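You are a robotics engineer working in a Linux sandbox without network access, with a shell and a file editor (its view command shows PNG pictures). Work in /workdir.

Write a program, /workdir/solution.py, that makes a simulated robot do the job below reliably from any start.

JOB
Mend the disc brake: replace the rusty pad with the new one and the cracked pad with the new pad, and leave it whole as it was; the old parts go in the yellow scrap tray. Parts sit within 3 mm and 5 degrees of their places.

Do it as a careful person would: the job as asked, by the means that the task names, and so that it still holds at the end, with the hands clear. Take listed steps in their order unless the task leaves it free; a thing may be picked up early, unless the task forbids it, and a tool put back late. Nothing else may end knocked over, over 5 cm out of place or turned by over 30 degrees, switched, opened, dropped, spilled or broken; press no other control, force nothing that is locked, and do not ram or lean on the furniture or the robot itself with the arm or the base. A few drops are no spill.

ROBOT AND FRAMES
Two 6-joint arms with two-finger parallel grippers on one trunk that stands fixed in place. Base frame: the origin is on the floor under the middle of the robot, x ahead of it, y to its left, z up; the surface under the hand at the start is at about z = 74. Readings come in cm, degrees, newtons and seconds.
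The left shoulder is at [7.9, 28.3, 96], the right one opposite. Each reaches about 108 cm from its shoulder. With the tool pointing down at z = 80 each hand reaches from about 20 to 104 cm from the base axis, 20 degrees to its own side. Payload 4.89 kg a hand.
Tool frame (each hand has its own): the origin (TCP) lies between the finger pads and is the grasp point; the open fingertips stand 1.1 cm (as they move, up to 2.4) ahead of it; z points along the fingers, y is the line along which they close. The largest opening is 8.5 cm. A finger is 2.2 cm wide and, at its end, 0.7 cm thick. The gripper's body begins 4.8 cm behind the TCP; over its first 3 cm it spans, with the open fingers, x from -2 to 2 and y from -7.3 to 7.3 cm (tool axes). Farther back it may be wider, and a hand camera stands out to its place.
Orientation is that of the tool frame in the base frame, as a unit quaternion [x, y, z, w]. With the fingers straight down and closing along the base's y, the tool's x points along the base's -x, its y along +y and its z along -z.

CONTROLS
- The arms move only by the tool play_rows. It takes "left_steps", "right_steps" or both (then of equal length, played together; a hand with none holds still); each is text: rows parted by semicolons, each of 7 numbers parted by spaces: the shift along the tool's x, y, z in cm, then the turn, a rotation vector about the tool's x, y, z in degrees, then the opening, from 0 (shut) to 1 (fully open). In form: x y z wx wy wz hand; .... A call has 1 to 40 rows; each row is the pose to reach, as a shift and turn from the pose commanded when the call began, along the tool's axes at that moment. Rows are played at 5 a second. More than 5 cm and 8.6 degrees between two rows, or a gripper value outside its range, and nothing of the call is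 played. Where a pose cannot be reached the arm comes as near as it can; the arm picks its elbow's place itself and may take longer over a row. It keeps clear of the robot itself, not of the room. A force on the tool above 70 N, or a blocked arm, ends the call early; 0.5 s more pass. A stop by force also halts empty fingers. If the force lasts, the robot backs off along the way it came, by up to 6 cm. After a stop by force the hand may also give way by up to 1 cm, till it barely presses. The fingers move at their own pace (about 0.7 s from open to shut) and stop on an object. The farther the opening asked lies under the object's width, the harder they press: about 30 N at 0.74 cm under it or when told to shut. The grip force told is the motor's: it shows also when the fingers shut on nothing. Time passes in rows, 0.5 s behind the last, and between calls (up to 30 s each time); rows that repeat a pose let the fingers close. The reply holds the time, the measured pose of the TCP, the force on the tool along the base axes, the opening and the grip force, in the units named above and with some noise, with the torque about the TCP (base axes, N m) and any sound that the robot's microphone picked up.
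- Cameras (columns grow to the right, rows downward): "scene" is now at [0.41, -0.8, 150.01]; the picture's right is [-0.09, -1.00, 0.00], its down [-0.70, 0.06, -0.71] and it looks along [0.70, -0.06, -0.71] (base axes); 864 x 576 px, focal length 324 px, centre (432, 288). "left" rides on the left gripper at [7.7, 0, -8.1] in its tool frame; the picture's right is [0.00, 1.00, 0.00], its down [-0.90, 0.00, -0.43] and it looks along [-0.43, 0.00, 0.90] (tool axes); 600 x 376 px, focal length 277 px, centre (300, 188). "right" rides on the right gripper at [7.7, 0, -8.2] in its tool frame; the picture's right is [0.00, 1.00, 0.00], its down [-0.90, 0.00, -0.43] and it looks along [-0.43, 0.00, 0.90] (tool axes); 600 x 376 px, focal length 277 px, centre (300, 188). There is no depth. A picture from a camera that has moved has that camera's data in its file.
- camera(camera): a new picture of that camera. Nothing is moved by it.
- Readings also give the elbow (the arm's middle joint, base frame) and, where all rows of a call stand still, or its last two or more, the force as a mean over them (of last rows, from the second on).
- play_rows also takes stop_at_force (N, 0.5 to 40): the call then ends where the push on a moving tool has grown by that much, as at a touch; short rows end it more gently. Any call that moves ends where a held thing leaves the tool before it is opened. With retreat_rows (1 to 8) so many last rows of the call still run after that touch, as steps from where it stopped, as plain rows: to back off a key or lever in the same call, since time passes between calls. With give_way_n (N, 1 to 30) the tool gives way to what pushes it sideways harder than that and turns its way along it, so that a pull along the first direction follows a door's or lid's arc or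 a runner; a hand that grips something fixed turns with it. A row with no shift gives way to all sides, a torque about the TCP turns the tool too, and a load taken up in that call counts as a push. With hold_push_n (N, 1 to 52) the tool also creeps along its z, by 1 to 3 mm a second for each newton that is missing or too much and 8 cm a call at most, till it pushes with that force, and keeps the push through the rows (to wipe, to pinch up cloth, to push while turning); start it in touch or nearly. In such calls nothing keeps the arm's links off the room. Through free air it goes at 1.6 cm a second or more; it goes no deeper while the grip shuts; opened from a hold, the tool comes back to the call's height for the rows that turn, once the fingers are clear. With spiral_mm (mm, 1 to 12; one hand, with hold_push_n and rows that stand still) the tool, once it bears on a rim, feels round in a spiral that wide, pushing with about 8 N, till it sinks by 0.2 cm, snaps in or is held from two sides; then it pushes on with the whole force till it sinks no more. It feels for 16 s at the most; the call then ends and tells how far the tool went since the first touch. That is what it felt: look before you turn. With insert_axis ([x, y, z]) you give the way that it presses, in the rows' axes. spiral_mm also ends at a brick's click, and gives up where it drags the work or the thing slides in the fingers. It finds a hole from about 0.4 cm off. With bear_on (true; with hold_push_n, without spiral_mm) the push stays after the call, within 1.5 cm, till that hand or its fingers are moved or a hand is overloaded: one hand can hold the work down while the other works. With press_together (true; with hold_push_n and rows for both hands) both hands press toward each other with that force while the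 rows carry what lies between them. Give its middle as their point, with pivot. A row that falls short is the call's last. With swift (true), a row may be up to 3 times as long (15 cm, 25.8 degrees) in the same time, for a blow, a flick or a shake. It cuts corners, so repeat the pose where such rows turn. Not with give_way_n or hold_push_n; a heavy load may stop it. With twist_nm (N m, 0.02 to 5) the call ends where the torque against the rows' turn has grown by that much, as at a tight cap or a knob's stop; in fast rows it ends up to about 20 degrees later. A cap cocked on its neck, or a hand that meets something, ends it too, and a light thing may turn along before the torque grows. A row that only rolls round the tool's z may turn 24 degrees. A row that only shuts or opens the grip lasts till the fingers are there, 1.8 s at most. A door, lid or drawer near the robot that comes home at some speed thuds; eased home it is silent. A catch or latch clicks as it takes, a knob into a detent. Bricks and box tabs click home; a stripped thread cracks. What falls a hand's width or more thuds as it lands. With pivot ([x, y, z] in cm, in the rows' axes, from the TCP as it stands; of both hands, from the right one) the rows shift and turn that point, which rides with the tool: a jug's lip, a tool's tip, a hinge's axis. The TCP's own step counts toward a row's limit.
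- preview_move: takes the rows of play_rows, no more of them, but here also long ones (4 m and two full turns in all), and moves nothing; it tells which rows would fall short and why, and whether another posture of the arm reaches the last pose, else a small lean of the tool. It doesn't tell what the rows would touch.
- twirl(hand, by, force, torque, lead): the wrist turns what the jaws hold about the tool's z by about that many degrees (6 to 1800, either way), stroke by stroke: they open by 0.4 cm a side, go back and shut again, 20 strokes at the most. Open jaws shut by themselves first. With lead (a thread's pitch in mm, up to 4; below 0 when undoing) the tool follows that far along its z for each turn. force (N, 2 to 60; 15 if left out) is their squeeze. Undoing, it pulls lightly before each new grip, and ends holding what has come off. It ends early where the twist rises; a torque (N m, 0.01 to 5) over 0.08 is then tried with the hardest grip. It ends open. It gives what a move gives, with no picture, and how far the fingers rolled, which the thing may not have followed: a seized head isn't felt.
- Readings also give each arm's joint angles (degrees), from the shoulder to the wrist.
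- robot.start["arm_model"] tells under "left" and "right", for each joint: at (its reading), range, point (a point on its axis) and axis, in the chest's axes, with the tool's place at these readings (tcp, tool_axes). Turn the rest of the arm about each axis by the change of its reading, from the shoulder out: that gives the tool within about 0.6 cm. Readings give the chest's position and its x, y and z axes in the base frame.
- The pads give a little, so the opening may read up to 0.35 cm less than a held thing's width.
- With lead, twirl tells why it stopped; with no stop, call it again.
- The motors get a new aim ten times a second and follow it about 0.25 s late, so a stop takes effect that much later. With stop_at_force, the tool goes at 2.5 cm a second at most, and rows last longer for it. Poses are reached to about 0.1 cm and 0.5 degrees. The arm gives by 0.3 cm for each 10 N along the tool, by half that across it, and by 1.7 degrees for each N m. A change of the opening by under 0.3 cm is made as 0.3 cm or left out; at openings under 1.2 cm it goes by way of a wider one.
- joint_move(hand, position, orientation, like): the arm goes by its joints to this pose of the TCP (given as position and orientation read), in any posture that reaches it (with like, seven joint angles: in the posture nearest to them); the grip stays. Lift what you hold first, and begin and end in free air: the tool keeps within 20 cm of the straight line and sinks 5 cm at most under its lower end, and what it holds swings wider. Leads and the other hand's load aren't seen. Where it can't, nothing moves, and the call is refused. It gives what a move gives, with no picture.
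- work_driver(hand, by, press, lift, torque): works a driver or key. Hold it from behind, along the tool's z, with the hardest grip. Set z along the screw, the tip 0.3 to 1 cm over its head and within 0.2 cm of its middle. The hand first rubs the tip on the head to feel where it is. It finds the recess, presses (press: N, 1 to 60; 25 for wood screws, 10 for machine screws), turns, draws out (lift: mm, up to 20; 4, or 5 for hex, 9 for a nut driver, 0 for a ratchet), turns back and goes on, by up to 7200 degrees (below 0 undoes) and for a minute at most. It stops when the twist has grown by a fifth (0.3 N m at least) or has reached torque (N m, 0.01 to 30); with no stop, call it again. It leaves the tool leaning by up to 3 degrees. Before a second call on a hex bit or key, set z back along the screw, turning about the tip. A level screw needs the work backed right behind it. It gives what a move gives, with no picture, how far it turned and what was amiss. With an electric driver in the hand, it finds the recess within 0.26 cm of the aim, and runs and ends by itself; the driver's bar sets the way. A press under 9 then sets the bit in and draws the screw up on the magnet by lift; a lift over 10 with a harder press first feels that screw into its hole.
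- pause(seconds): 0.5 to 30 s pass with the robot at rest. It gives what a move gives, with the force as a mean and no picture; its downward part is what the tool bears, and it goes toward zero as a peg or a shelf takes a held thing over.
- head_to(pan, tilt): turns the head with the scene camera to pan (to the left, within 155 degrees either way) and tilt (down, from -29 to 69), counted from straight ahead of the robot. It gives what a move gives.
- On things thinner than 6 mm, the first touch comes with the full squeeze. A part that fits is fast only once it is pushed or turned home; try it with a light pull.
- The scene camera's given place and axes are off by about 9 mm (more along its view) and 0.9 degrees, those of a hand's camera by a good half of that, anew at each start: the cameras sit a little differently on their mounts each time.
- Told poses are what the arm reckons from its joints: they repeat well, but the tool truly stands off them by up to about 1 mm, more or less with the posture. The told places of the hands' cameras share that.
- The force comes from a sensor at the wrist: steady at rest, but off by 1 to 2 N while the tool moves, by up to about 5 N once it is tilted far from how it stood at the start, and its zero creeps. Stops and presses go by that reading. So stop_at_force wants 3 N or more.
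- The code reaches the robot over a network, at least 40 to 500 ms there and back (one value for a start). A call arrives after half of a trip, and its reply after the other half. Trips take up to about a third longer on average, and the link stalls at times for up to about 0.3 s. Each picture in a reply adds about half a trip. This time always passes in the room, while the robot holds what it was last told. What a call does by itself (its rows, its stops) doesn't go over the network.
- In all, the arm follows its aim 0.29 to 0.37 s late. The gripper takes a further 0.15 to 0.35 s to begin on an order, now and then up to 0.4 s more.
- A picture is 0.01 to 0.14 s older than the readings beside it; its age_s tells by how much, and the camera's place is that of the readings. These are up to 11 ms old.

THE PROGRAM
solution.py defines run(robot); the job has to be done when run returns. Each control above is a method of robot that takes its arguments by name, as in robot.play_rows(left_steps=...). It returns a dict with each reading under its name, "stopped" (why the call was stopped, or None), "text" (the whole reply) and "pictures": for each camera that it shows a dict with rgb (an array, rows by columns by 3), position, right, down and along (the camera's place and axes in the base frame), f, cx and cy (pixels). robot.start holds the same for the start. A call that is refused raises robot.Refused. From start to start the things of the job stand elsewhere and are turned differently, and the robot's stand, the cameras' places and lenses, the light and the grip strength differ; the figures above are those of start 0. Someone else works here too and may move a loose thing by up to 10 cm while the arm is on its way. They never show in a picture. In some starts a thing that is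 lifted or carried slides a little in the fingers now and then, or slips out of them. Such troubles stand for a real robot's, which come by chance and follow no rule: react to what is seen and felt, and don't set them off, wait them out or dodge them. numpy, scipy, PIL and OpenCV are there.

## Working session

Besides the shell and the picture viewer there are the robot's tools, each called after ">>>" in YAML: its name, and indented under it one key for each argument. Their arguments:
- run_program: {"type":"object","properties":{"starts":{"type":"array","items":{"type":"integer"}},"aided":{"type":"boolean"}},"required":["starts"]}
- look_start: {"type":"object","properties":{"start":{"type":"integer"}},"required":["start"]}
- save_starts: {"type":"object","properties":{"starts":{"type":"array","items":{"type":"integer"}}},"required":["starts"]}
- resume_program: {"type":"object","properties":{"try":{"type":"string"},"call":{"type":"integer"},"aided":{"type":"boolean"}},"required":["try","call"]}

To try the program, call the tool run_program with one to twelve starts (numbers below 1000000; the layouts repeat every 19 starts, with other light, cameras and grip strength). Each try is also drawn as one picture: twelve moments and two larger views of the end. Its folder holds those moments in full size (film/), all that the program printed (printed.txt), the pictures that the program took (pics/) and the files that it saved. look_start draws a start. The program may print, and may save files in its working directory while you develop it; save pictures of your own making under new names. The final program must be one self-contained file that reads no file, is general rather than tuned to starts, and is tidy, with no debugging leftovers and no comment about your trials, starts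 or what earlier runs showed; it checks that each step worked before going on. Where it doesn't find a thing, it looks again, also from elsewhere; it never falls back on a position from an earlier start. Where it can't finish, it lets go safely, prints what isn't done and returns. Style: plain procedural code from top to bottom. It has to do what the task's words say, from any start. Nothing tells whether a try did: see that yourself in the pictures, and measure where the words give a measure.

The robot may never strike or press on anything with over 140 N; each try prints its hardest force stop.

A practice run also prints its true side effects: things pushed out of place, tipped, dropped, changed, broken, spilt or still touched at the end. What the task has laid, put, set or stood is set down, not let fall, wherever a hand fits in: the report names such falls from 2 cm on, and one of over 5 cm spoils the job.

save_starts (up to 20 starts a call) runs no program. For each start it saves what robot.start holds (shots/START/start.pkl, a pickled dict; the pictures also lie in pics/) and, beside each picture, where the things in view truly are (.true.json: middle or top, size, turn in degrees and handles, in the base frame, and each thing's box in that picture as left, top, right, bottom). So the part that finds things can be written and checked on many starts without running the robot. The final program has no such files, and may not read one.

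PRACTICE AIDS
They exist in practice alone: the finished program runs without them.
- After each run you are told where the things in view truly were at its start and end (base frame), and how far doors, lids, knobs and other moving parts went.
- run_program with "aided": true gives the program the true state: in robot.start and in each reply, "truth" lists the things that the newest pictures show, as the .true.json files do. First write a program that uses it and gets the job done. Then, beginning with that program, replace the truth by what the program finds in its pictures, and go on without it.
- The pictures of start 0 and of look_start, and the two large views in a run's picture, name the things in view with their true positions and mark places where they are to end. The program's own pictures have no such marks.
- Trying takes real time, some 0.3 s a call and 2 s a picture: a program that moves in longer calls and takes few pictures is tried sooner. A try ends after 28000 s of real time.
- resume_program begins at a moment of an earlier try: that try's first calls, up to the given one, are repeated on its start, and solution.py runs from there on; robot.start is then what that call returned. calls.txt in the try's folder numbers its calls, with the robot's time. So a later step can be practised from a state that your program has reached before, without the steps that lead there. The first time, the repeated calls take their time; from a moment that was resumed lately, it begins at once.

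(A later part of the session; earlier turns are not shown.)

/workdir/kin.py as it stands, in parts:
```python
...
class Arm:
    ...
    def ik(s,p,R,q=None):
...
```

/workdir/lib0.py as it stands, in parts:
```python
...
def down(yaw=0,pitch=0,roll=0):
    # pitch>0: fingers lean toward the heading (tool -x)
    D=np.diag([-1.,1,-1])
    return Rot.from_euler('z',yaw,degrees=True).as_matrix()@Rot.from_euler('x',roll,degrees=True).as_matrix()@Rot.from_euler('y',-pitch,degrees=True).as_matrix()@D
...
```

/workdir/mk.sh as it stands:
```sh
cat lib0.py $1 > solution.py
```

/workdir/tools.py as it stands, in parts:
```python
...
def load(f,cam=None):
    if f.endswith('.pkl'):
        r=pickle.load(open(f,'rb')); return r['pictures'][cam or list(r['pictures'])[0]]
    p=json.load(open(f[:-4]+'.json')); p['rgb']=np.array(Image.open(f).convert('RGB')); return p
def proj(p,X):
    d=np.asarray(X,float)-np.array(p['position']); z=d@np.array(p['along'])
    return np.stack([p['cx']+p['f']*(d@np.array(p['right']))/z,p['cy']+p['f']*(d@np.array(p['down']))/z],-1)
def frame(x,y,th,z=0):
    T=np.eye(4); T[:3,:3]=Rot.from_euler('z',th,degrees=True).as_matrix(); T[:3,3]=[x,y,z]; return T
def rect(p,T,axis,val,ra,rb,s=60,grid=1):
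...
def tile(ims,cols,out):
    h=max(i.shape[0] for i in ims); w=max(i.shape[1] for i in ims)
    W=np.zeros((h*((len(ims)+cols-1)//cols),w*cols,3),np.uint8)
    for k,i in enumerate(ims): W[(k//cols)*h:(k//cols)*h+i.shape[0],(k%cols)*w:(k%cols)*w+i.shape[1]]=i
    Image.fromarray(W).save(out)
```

View /workdir/v/b.png

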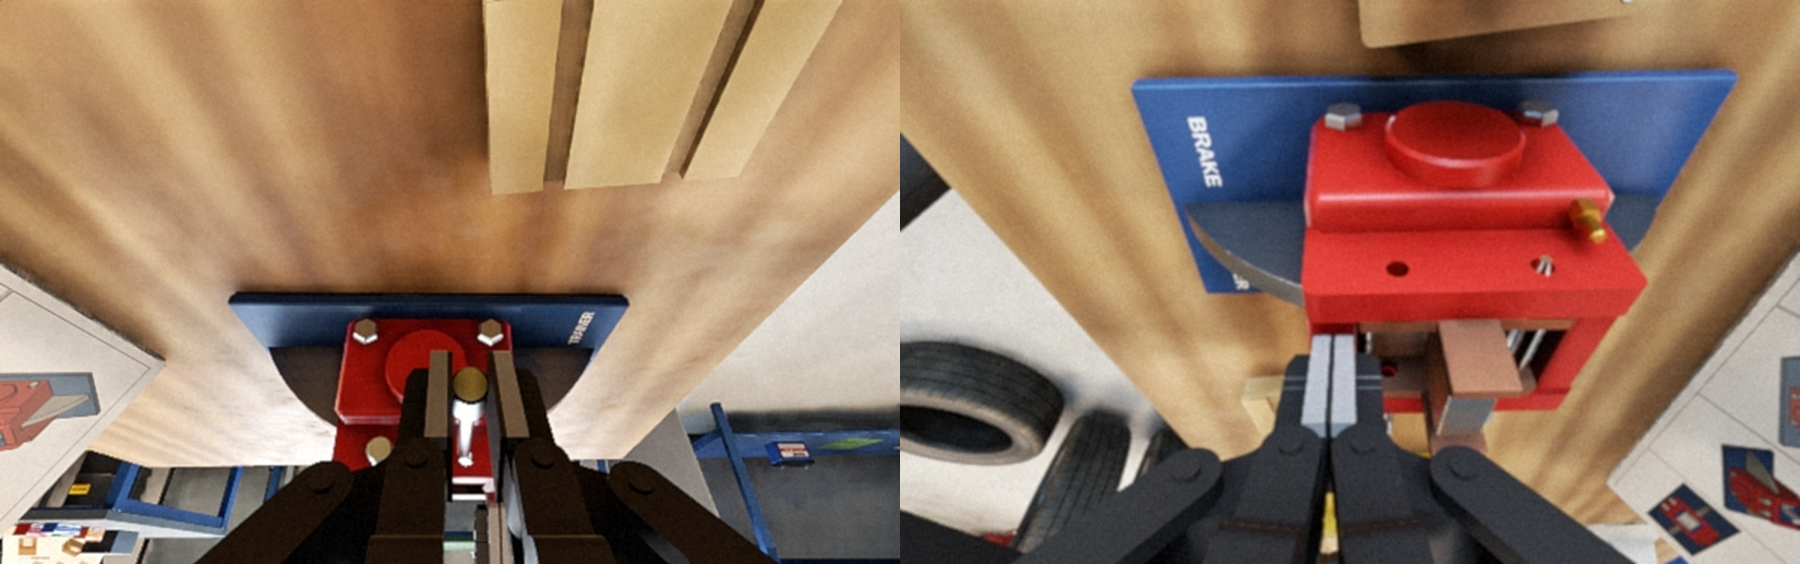

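```bash
cd /workdir; cat > fit0.py <<'E'
from tools import *
from scipy.optimize import least_squares
from scipy.ndimage import map_coordinates, gaussian_filter
def corr(p,d):
    "camera with mount correction d (3 shift, 3 turn in deg) in its own frame"
    A=np.array([p['right'],p['down'],p['along']]).T
    U,_,V=np.linalg.svd(A); A=U@V
    B=A@Rot.from_rotvec(d[3:6],degrees=True).as_matrix()
    q=dict(p); q['position']=np.array(p['position'])+A@d[:3]; q['right'],q['down'],q['along']=B.T
    return q
def blocked(X,eye,boxes):
    d=eye-X; out=np.zeros(len(X),bool)
    with np.errstate(divide='ignore',invalid='ignore'):
        for lo,hi in boxes:
            a=(np.array(lo)+.03-X)/d; b=(np.array(hi)-.03-X)/d
            t0=np.minimum(a,b).max(1); t1=np.maximum(a,b).min(1)
            out|=(t0<t1)&(t1>0)&(t0<1)
    return out
def rectseg(a,b,z): 
    c=[(-a,-b,z),(a,-b,z),(a,b,z),(-a,b,z)]
    return [(c[i],c[(i+1)%4]) for i in range(4)]
def sample(segs,ns):
    X=[];D=[]
    for (a,b),n in zip(segs,ns):
        a=np.array(a,float);b=np.array(b,float); t=np.linspace(.06,.94,n)[:,None]
        X.append(a+(b-a)*t); D.append(np.tile((b-a)/np.linalg.norm(b-a),(n,1)))
    return np.vstack(X),np.vstack(D)
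def search(img,uv,nrm,rng):
    s=np.arange(-rng-1,rng+1.01,.25); tan=nrm[:,::-1]*[1,-1]
    prof=0
    for k in (-1.5,0,1.5):
        P=(uv+tan*k)[:,None]+nrm[:,None]*s[None,:,None]-.5
        prof=prof+cv2.remap(img,P[...,0].astype('f4'),P[...,1].astype('f4'),cv2.INTER_CUBIC)/3
    g=np.linalg.norm(prof[:,8:]-prof[:,:-8],axis=2)/2; s=s[4:-4]
    i=np.clip(g.argmax(1),1,len(s)-2); k=np.arange(len(i))
    a,b,c=g[k,i-1],g[k,i],g[k,i+1]
    off=s[i]+.25*np.clip(.5*(a-c)/np.minimum(a-2*b+c,-1e-6),-1,1)
    return off,b,(b>=a)&(b>=c)
def free(uv):
    return (uv[:,0]>4)&(uv[:,0]<596)&(uv[:,1]>4)&(uv[:,1]<372)&~((uv[:,1]>232)&(np.abs(uv[:,0]-300)>80))
def draw(p,X,name=None,s=2,pts=None):
    im=cv2.resize(p['rgb'],None,fx=s,fy=s,interpolation=cv2.INTER_CUBIC)
    for q in proj(p,X): cv2.circle(im,(int((q[0]*s-.5)*16),int((q[1]*s-.5)*16)),12,(0,255,0),-1,cv2.LINE_AA,4)
    return im
if __name__=='__main__':
    d='runs/002_start0/'
    pics=[load(d+n+'.pkl') for n in ['top','top0','front','side1','side2','rack','rack2']]
    imgs=[gaussian_filter(p['rgb'].astype('f4'),(.6,.6,0)) for p in pics]
    def model(m):
        return rectseg(m[0],m[1],83.3)+rectseg(m[2],m[3],83.3)[1::2]+rectseg(m[4],m[5],m[6])
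    ns=[16,12,16,12,8,8,30,16,30,16]
    x=np.r_[79.2,14.1,-6,np.zeros(6),4.55,3.35,3.2,2.12,11.2,5.6,74.6,0,0]
    x[3]=-.55
    boxes=[((-4.55,-3.35,74.6),(4.55,3.35,83.3)),((-4.2,-5.6,74.6),(4.2,5.6,80.8)),((-.9,-2.1,83),(.9,2.1,85.5)),((-10,-.7,74.6),(10,.7,79))]
    def cam(p,x):
        q=corr(p,x[3:9]); q['f']=p['f']*(1+x[16]/100); return q
    def pr(q,X,x):
        uv=proj(q,X)-[300,188]; return uv*(1+x[17]/100*(uv**2).sum(1)[:,None]/300**2)+[300,188]
    for rng in (10,8,5,3,2,2):
        T=frame(*x[:3]); X,D=sample(model(x[9:]),ns); obs=[]
        for p,img in zip(pics,imgs):
            q=cam(p,x); W=X@T[:3,:3].T+T[:3,3]; uv=pr(q,W,x); t=pr(q,W+.1*D@T[:3,:3].T,x)-uv; t/=np.linalg.norm(t,axis=1)[:,None]; n=t[:,::-1]*[1,-1]
            off,g,ok=search(img,uv,n,rng)
            ok&=free(uv)&(g>8)&~blocked(X,T[:3,:3].T@(q['position']-T[:3,3]),boxes)
            obs.append((ok,uv+n*off[:,None],n))
        def res(x):
            T=frame(*x[:3]); X,D=sample(model(x[9:]),ns); W=X@T[:3,:3].T+T[:3,3]
            return np.concatenate([((pr(cam(p,x),W,x)-e)*n).sum(1)[ok] for p,(ok,e,n) in zip(pics,obs)]+[x[16:18]*(10 if rng>4 else .01)])
        r=least_squares(res,x,loss='cauchy',f_scale=max(.4,rng/5)); x=r.x
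        print(rng,x.round(3),len(r.fun),np.median(np.abs(r.fun)))
    np.save('x0.npy',x)
    T=frame(*x[:3]); X,D=sample(model(x[9:]),ns)
    tile([draw(cam(p,x),(X@T[:3,:3].T+T[:3,3])[o[0]],s=1.6) for p,o in zip(pics,obs)][:6],2,'v/a.png')
E
python3 fit0.py
```

```text
10 [ 7.9262e+01  1.4012e+01 -5.9870e+00 -2.2160e+00  2.0200e-01 -3.6000e-02
  7.9500e-01  3.9400e+00  2.1040e+00  4.5690e+00  3.3200e+00  3.2020e+00
  3.7080e+00  1.1810e+01  5.5850e+00  7.3736e+01 -5.4000e-02 -2.1000e-02] 583 2.1706839457572595
8 [ 7.9360e+01  1.4004e+01 -5.8810e+00 -2.6440e+00  4.3300e-01 -7.5000e-02
  1.2910e+00  5.0320e+00  2.8440e+00  4.5980e+00  3.2610e+00  3.2490e+00
 -5.7500e-01  1.1905e+01  5.6230e+00  7.3735e+01 -7.7000e-02 -7.0000e-03] 598 1.651128231219957
5 [ 7.9320e+01  1.4009e+01 -5.8730e+00 -2.6770e+00  3.8100e-01  4.5000e-02
  1.2950e+00  5.0280e+00  2.9040e+00  4.5850e+00  3.2770e+00  3.2130e+00
 -2.4314e+01  1.1931e+01  5.5880e+00  7.3596e+01 -2.6000e-02  3.8000e-02] 594 1.1367225334705497
3 [79.351 14.005 -6.202 -2.684  0.421 -0.083  1.341  4.991  2.976  4.603
  3.247  3.256 17.022 11.893  5.549 73.595  0.506  1.374] 448 0.8098187976391709
2 [79.342 13.992 -6.422 -2.73   0.373 -0.313  1.237  4.989  3.237  4.62
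  3.257  3.24  37.965 11.824  5.505 73.619  1.087  5.401] 373 0.46694368679393206
2 [79.354 13.991 -6.476 -2.724  0.35  -0.367  1.179  4.968  3.249  4.636
  3.263  3.341 55.156 11.816  5.479 73.6    1.277  6.325] 353 0.442963418215432
```

View /workdir/v/a.png

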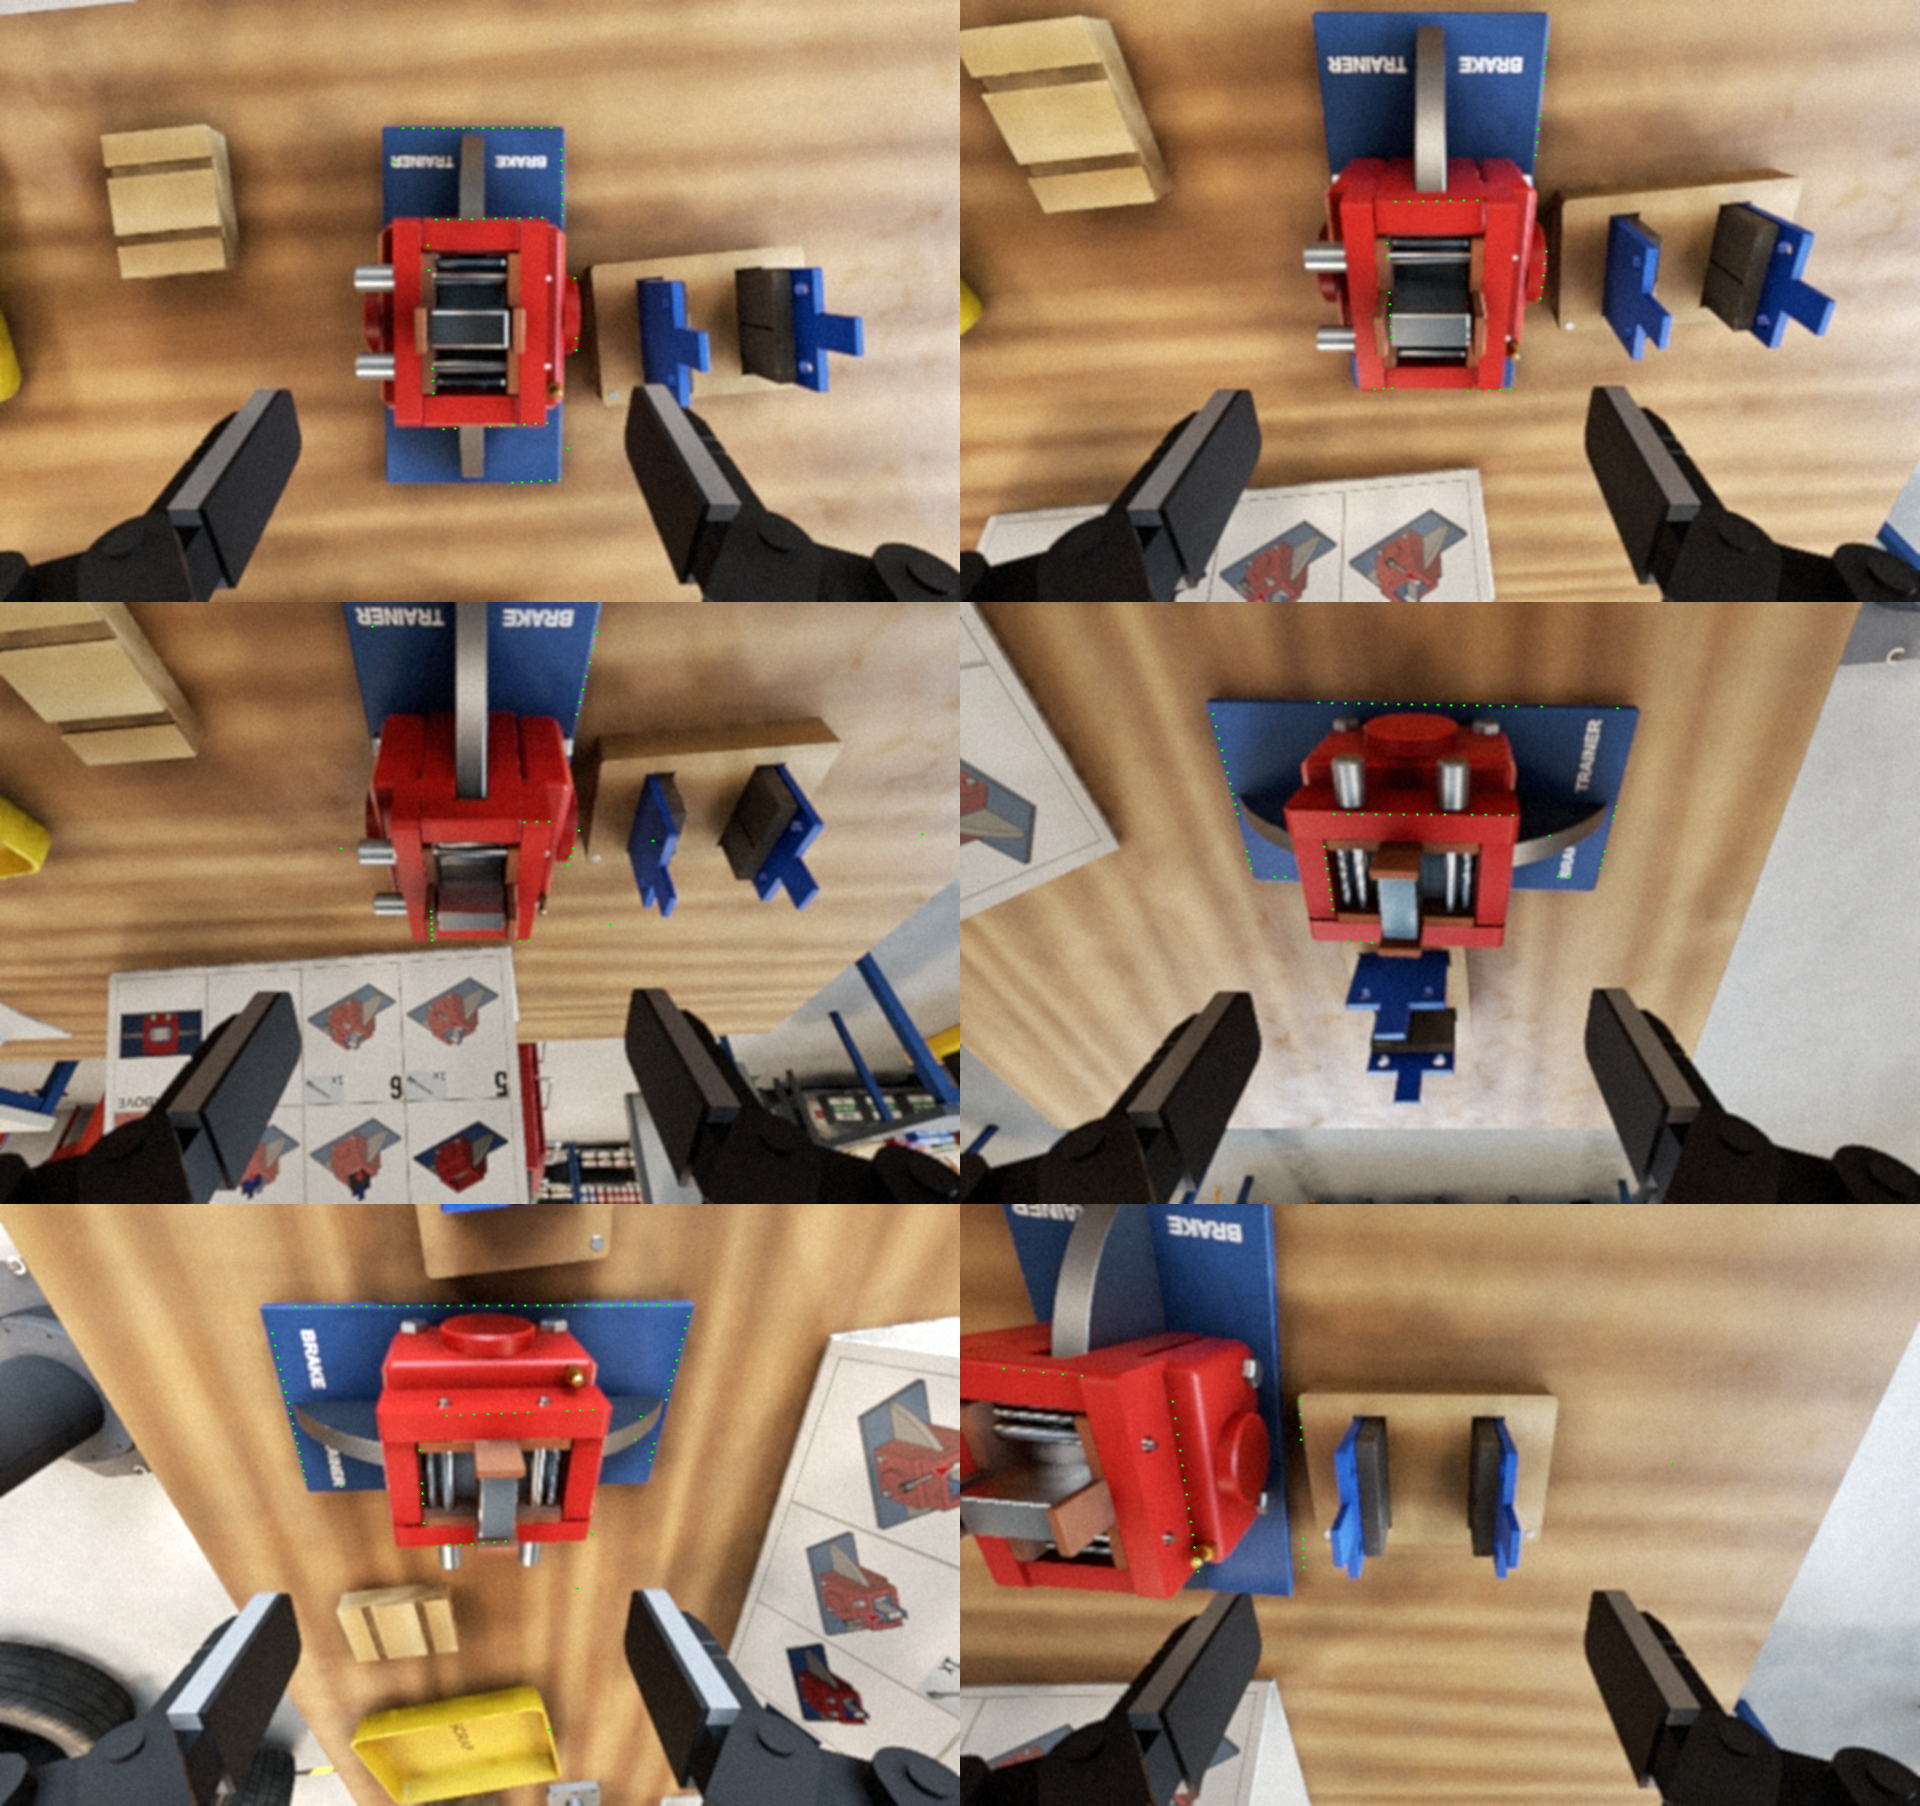

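```bash
cd /workdir; sed -i 's/x\[3\]=-.55/x[3]=.55; x00=x.copy()/; s/\[x\[16:18\]\*(10 if rng>4 else .01)\]/[x[16:18]*(10 if rng>4 else .01),(x-x00)[3:16]*(3 if rng>4 else .05)]/; s/for rng in (10,8,5,3,2,2)/np.set_printoptions(suppress=True,linewidth=200)\n    for rng in (8,6,5,3,2,2,2)/' fit0.py; python3 fit0.py
```

```text
8 [79.269 14.037 -5.945  0.447  0.077  0.296  0.347  0.118  0.539  4.498  3.352  3.087  2.047 11.225  5.596 74.708 -0.144  0.019] 746 0.8171300554547378
6 [79.276 14.017 -5.967  0.447  0.073  0.293  0.334  0.112  0.549  4.498  3.324  3.077  2.121 11.187  5.592 74.767 -0.08   0.022] 737 0.662228934189383
5 [79.28  14.012 -5.927  0.468  0.099  0.291  0.392  0.073  0.496  4.493  3.308  3.112  2.12  11.148  5.587 74.815 -0.026 -0.001] 705 0.5401514970833473
3 [79.277 14.015 -5.891  0.464  0.113  0.427  0.424  0.077  0.459  4.477  3.303  3.151  9.728 11.12   5.587 74.859 -0.444 -0.345] 733 0.41122573954003244
2 [79.285 14.016 -5.887  0.471  0.088  0.404  0.372  0.061  0.451  4.486  3.299  3.162  1.733 11.114  5.585 74.856 -0.265 -0.347] 625 0.32125244541578024
2 [79.278 14.015 -5.907  0.473  0.1    0.401  0.396  0.046  0.462  4.484  3.298  3.157  1.451 11.105  5.586 74.865 -0.24  -0.348] 676 0.3145823007417289
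2 [79.276 14.014 -5.88   0.468  0.108  0.411  0.413  0.054  0.437  4.473  3.298  3.152  2.121 11.103  5.586 74.869 -0.276 -0.351] 682 0.3019198248189647
```

```bash
cd /workdir; python3 -c "
from fit0 import *
x=np.load('x0.npy'); d='runs/002_start0/'; T=frame(0,0,0)
c=lambda n:corr(load(d+n+'.pkl'),x[3:9])
ims=[rect(c(n),T,2,77.0,(65,77),(-7,3),50) for n in ['block','top','side2']]
T=frame(*x[:3])
ims+=[rect(c('side2'),T,1,3.3,(-6,6),(76,86),50),rect(c('side1'),T,1,-3.3,(-6,6),(76,86),50),rect(c('front'),T,0,-4.5,(-6,6),(74,84),50)]
tile(ims,3,'v/a.png')
"
```

```text
(no output)
```

View /workdir/v/a.png

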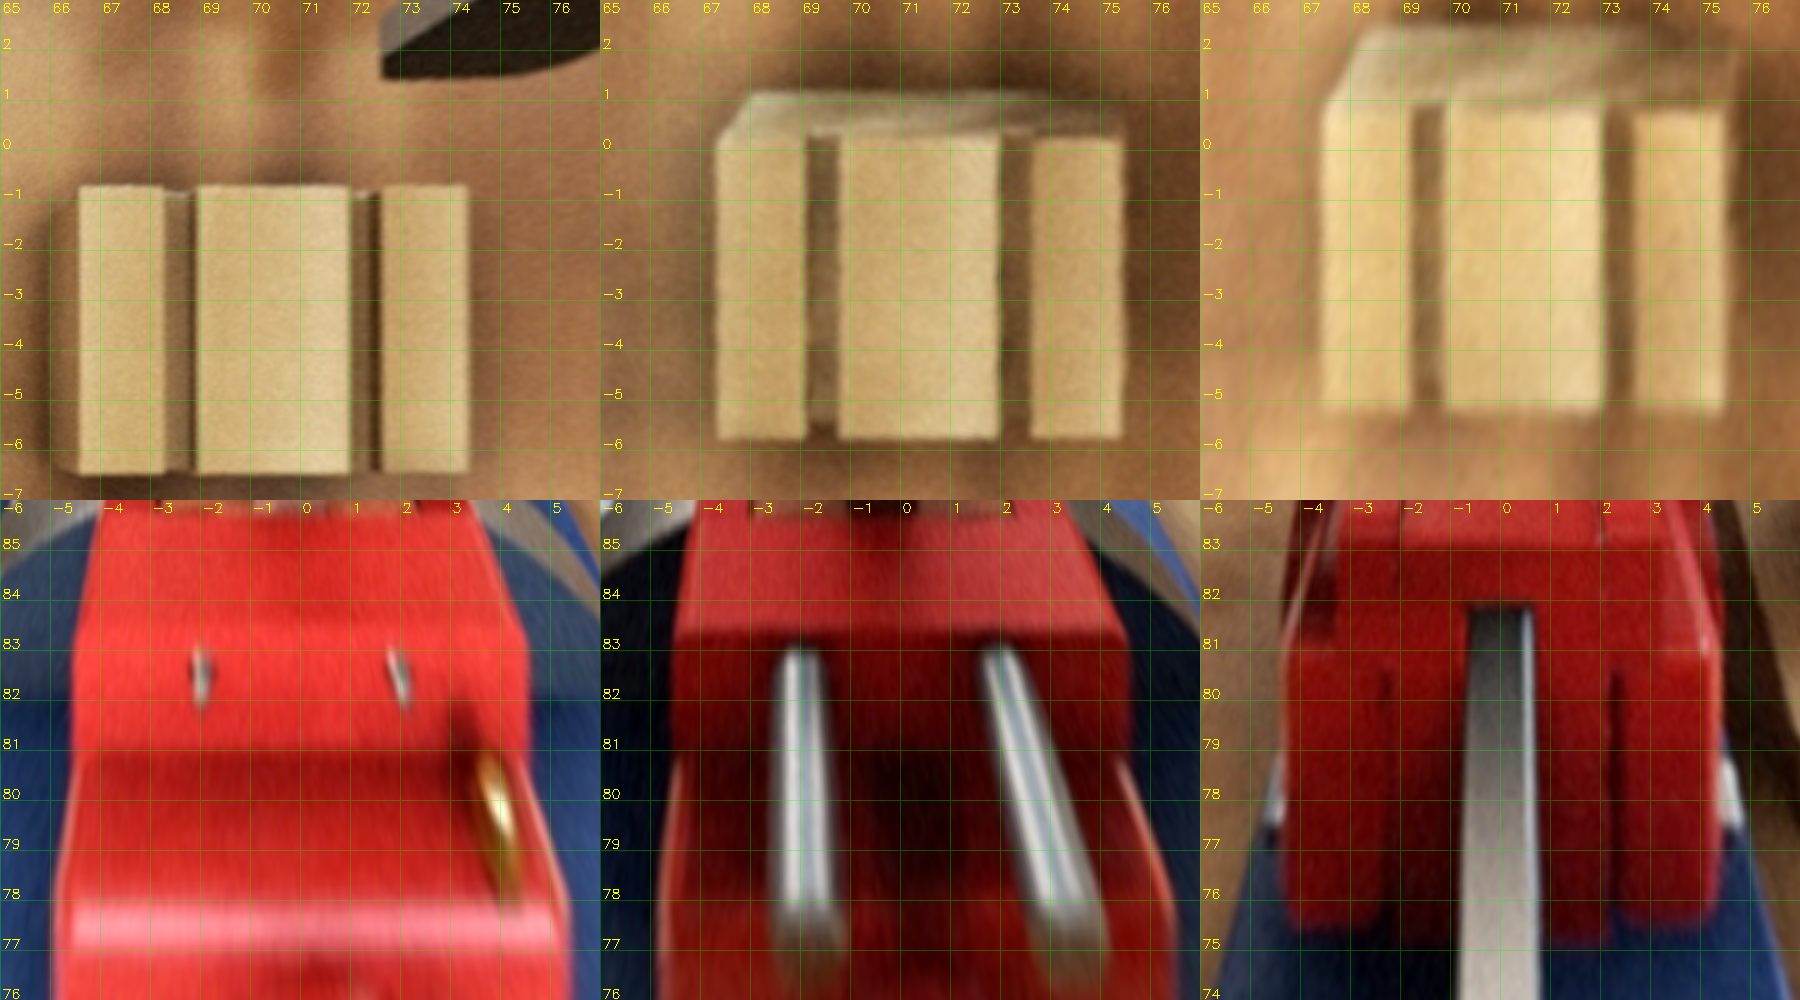

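```bash
cd /workdir; cat > reach.py <<'E'
from kin import *
import json
from lib0 import down
from tools import frame
def ori(a,head,pitch,lean):
    # lean: turn about the caliper's v so that the fingers point toward +u
    return Rot.from_euler('z',a,degrees=True).as_matrix()@Rot.from_euler('y',-lean,degrees=True).as_matrix()@down(head,pitch)
for s in range(19):
    st=pickle.load(open(f'shots/{s}/start.pkl','rb'))
    th={}
    for c in ['scene','left','right']:
        for t in json.load(open(f'shots/{s}/pics/000_{c}.true.json'))['things']:
            if 'centre' in t: th.setdefault(t['name'],t)
    c=th['red brake caliper']; a=c['yaw']-90; T=frame(*c['centre'][:2],a)
    W=lambda *x:T[:3,:3]@np.array(x)+T[:3,3]
    out='%2d %s %4d '%(s,c['centre'][:2],a)
    def e(h,p,R):
        q=Arm(st,h).ik(p-2*R[:,2],R); return '  -' if q is None else '%3d'%q[2]
    out+=' | r pin:'+' '.join(e('right',W(2,-4.5,82.4),ori(a,90,30,l))+'/'+e('right',W(2,-13,82.4),ori(a,90,30,l)) for l in (0,15,30,45))
    out+=' | l hold:'+' '.join(e('left',W(-3.9,0,83.3),ori(a,-90,20,l)) for l in (0,15,30))
    out+=' | r pad:'+' '.join(e('right',W(0,1.8,92),ori(a,0,l,0)) for l in (15,30,45))
    out+=' | l pad:'+' '.join(e('left',W(0,-1.8,92),ori(a,0,l,0)) for l in (0,15,30))
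    print(out)
E
python3 reach.py
```

```text
 0 [79.2, 14.1]   -6  | r pin: 55/ 67  67/ 78  75/ 86  79/ 91 | l hold: 80  93 103 | r pad: 21  43  54 | l pad: 58  76  89
 1 [83.8, 12.2]   21  | r pin:  -/  -  35/ 36  53/ 54  62/ 64 | l hold: 76  86  93 | r pad: 21  49  63 | l pad: 40  58  70
 2 [83.8, 13.0]  -21  | r pin: 55/ 72  64/ 80  70/ 85  73/ 88 | l hold: 62  79  91 | r pad:  -  11  30 | l pad: 45  67  82
 3 [77.1, -4.9]    4  | r pin: 71/ 73  84/ 87  93/ 97  99/102 | l hold: 71  82  90 | r pad: 70  83  92 | l pad: 32  54  67
 4 [82.6, 3.1]    6  | r pin: 48/ 53  65/ 69  75/ 80  82/ 86 | l hold: 68  80  89 | r pad: 45  63  73 | l pad: 29  53  67
 5 [83.4, -0.9]   22  | r pin: 27/ 17  53/ 48  67/ 64  76/ 73 | l hold: 65  74  80 | r pad: 54  71  82 | l pad:  -  37  51
 6 [84.4, 11.5]  -19  | r pin: 54/ 70  64/ 79  71/ 85  74/ 88 | l hold: 60  77  90 | r pad:  -  21  36 | l pad: 41  64  79
 7 [85.5, 15.6]   -7  | r pin: 32/ 50  49/ 64  60/ 73  65/ 78 | l hold: 65  81  92 | r pad:  -   6  33 | l pad: 41  64  79
 8 [83.5, -9.6]  -37  | r pin: 85/ 98  91/104  95/108  96/110 | l hold: 21  51  67 | r pad: 49  59  65 | l pad:  -  35  58
 9 [85.7, 13.9]  -43  | r pin: 59/ 80  62/ 82  63/ 83  62/ 82 | l hold: 44  63  76 | r pad:  -   -   - | l pad: 42  63  78
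10 [78.7, 11.4]   -6  | r pin: 60/ 71  71/ 82  79/ 90  83/ 94 | l hold: 79  92 103 | r pad: 33  51  61 | l pad: 57  74  88
11 [85.0, 5.3]   15  | r pin: 20/ 21  48/ 50  63/ 64  71/ 72 | l hold: 66  78  86 | r pad: 35  57  69 | l pad: 20  47  61
12 [83.6, -1.9]   -4  | r pin: 59/ 66  73/ 79  82/ 89  87/ 94 | l hold: 57  72  83 | r pad: 49  65  74 | l pad:  -  44  62
13 [78.2, 10.9]    0  | r pin: 57/ 66  70/ 79  79/ 88  84/ 92 | l hold: 82  94 104 | r pad: 39  56  66 | l pad: 57  74  87
14 [82.3, 8.4]   -4  | r pin: 52/ 63  66/ 75  75/ 84  80/ 89 | l hold: 70  84  94 | r pad: 30  50  61 | l pad: 42  63  78
15 [87.5, 10.9]    4  | r pin: 11/ 29  42/ 52  56/ 65  64/ 71 | l hold: 62  76  87 | r pad:  -  33  48 | l pad: 22  51  67
16 [80.6, 19.0]   -8  | r pin: 45/ 61  57/ 72  66/ 79  70/ 83 | l hold: 78  92 103 | r pad:  -  19  36 | l pad: 60  77  91
17 [86.2, 4.3]    2  | r pin: 38/ 46  57/ 64  68/ 75  75/ 81 | l hold: 59  73  84 | r pad: 28  51  63 | l pad:  7  46  63
18 [83.2, 9.5]    6  | r pin: 37/ 45  56/ 63  68/ 74  74/ 80 | l hold: 72  84  94 | r pad: 27  50  62 | l pad: 39  60  74
```

```bash
cd /workdir; cat > lib1.py <<'E'
import numpy as np, cv2, pickle
from scipy.spatial.transform import Rotation as Rot
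from PIL import Image
S={}
def init(robot):
    S['robot']=robot; S['r']=robot.start
    S['o']={h:(0 if robot.start[h+'_finger_force']>10 else min(1,robot.start[h+'_opening']/8.5)) for h in ('left','right')}
def rot(ax,d): return Rot.from_euler(ax,d,degrees=True).as_matrix()
def ori(a,head=0,pitch=0,lean=0):
    return rot('z',a)@rot('y',-lean)@rot('z',head)@rot('y',-pitch)@np.diag([-1.,1,-1])
def pose(h): return np.array(S['r'][h+'_position']),Rot.from_quat(S['r'][h+'_orientation']).as_matrix()
def force(h): return np.array(S['r'].get(h+'_mean force',S['r'][h+'_force']))
def play(h,rows,**kw):
    S['r']=S['robot'].play_rows(**{h+'_steps':';'.join(' '.join('%.4f'%v for v in row) for row in rows)},**kw)
    return S['r']
def nudge(h,d,w=(0,0,0),step=4.0,hold=2,o=None,**kw):
    p,R=pose(h)
    if o is not None: S['o'][h]=o
    d=R.T@np.array(d,float); w=R.T@np.array(w,float)
    n=int(min(40-hold,max(1,np.ceil(max(np.linalg.norm(d)/step,np.linalg.norm(w)/7.5)))))
    rows=[[*(d*(i+1)/n),*(w*(i+1)/n),S['o'][h]] for i in range(n)]
    return play(h,rows+rows[-1:]*hold,**kw)
def go(h,p,R=None,fine=0,**kw):
    R=pose(h)[1] if R is None else R
    for k in range(1+fine):
        p0,R0=pose(h); w=Rot.from_matrix(R@R0.T).as_rotvec(degrees=True)
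        if k and np.linalg.norm(p-p0)<0.04 and np.linalg.norm(w)<0.2: break
        r=nudge(h,p-p0,w,**kw)
        if r['stopped']: print('STOP',h,r['stopped'][:90]); break
    p0,R0=pose(h)
    if np.linalg.norm(p-p0)>0.5 and not r['stopped']: print('SHORT',h,(p0-p).round(2))
    return r
def say(h,tag=''):
    r=S['r']; print(tag,h,'t=%.1f'%r['clock'],r[h+'_position'],'F',force(h).round(1),'T',r[h+'_torque'],'open',r[h+'_opening'],r[h+'_finger_force'],(r['stopped'] or '')[:80],[l for l in r['text'].split('\n') if not l.startswith(('left','right','chest','head','clock','stopped'))])
def frame(x,y,th,z=0):
    T=np.eye(4); T[:3,:3]=rot('z',th); T[:3,3]=[x,y,z]; return T
def at(T,*x): return T[:3,:3]@np.array(x,float)+T[:3,3]
def things(r):
    t=r.get('truth') or []
    if isinstance(t,dict): t=t.get('things',t)
    return [x for x in t if 'centre' in x]
def truth(r,words=('pad','caliper')):
    print('     ','; '.join('%s %s %s %s'%(th['name'],th['centre'],th['yaw'],th['tilt']) for th in things(r) if any(w in th['name'] for w in words)))
def shot(h,name,words=None):
    r=S['robot'].camera(camera=h); S['r']=r; pickle.dump(r,open(name+'.pkl','wb')); Image.fromarray(r['pictures'][h]['rgb']).save(name+'.png')
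    if words: truth(r,words)
    return r
CAM=np.array([7.7,0,-8.1]); ALONG=np.array([-0.43,0,0.903])
def look(h,target,dist,R,name,words=None,o=None):
    go(h,np.array(target)-R@(CAM+ALONG*dist),R,o=o,hold=3)
    return shot(h,name,words)
def caliper(r):
    t={x['name']:x for x in things(r)}
    c=t['red brake caliper']; a=t['rusty pad']['yaw']-90 if 'rusty pad' in t else c['yaw']-90
    return frame(*c['centre'][:2],a),a
E
echo 'cat lib1.py $1 > solution.py' > mk.sh
cat > e5.py <<'E'

def run(robot):
    init(robot); pickle.dump(robot.start,open('start.pkl','wb'))
    T,a=caliper(robot.start)
    go('right',np.array([50,-45,108.]),ori(0)); go('left',np.array([50,50,108.]),ori(0))
    shot('scene','scene')
    c=at(T,0,0,80)
    r=look('left',c,30,ori(0,0,0),'L0'); T,a=caliper(r); c=at(T,0,0,80)
    look('left',c,24,ori(a,-90,0,15),'L1')
    look('left',c,24,ori(a,0,5),'L2')
    r=look('left',c,24,ori(a,90,-15,15),'L3')
    go('left',np.array([60,45,108.]),ori(0))
    look('right',c,24,ori(a,90,10,25),'R1')
    look('right',c,26,ori(a,20,15),'R2')
    r=look('right',c,24,ori(a,-60,-25,25),'R3')
    go('right',np.array([60,-30,105.]),ori(0,60))
    T,a=caliper(r); C=T[:3,:3]
    RL=ori(a,-90,20,15)
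    tip=at(T,-3.87,1.2,83.3); pl=tip-RL@np.array([1.1,0,2.4])
    go('left',pl+[0,0,8],RL,o=0)
    go('left',pl+[0,0,1])
    nudge('left',[0,0,-2],step=.3,stop_at_force=5,hold=0)
    play('left',[[0]*7]*10,hold_push_n=40,bear_on=True,insert_axis=list(RL.T@[0,0,-1.])); say('left','press')
    R=ori(a,90,30,20); z=R[:,2]
    g=at(T,-2,-4.75,82.4)-z*1.75
    go('right',g-8*z,R,o=.28,fine=1)
    shot('right','R4')
    go('right',g,R,step=1,stop_at_force=6)
    nudge('right',[0,0,0],o=0,hold=5); say('right','grip')
    r=shot('right','R5',['pin']); g=pose('right')[0]; Fs=[]
    for i in range(14):
        F=C.T@force('right') if i else np.zeros(3)
        nudge('right',C@[F[0]*.014,-.14,F[2]*.014],hold=3)
        Fs.append((C.T@force('right')).round(1).tolist())
        if S['r']['stopped']: print(S['r']['stopped']); break
    print(Fs)
    print('moved',(C.T@(pose('right')[0]-g)).round(2),'Fv',[f[1] for f in Fs[-5:]])
    shot('right','R6',['pin'])
E
sh mk.sh e5.py
```

```text
(no output)
```

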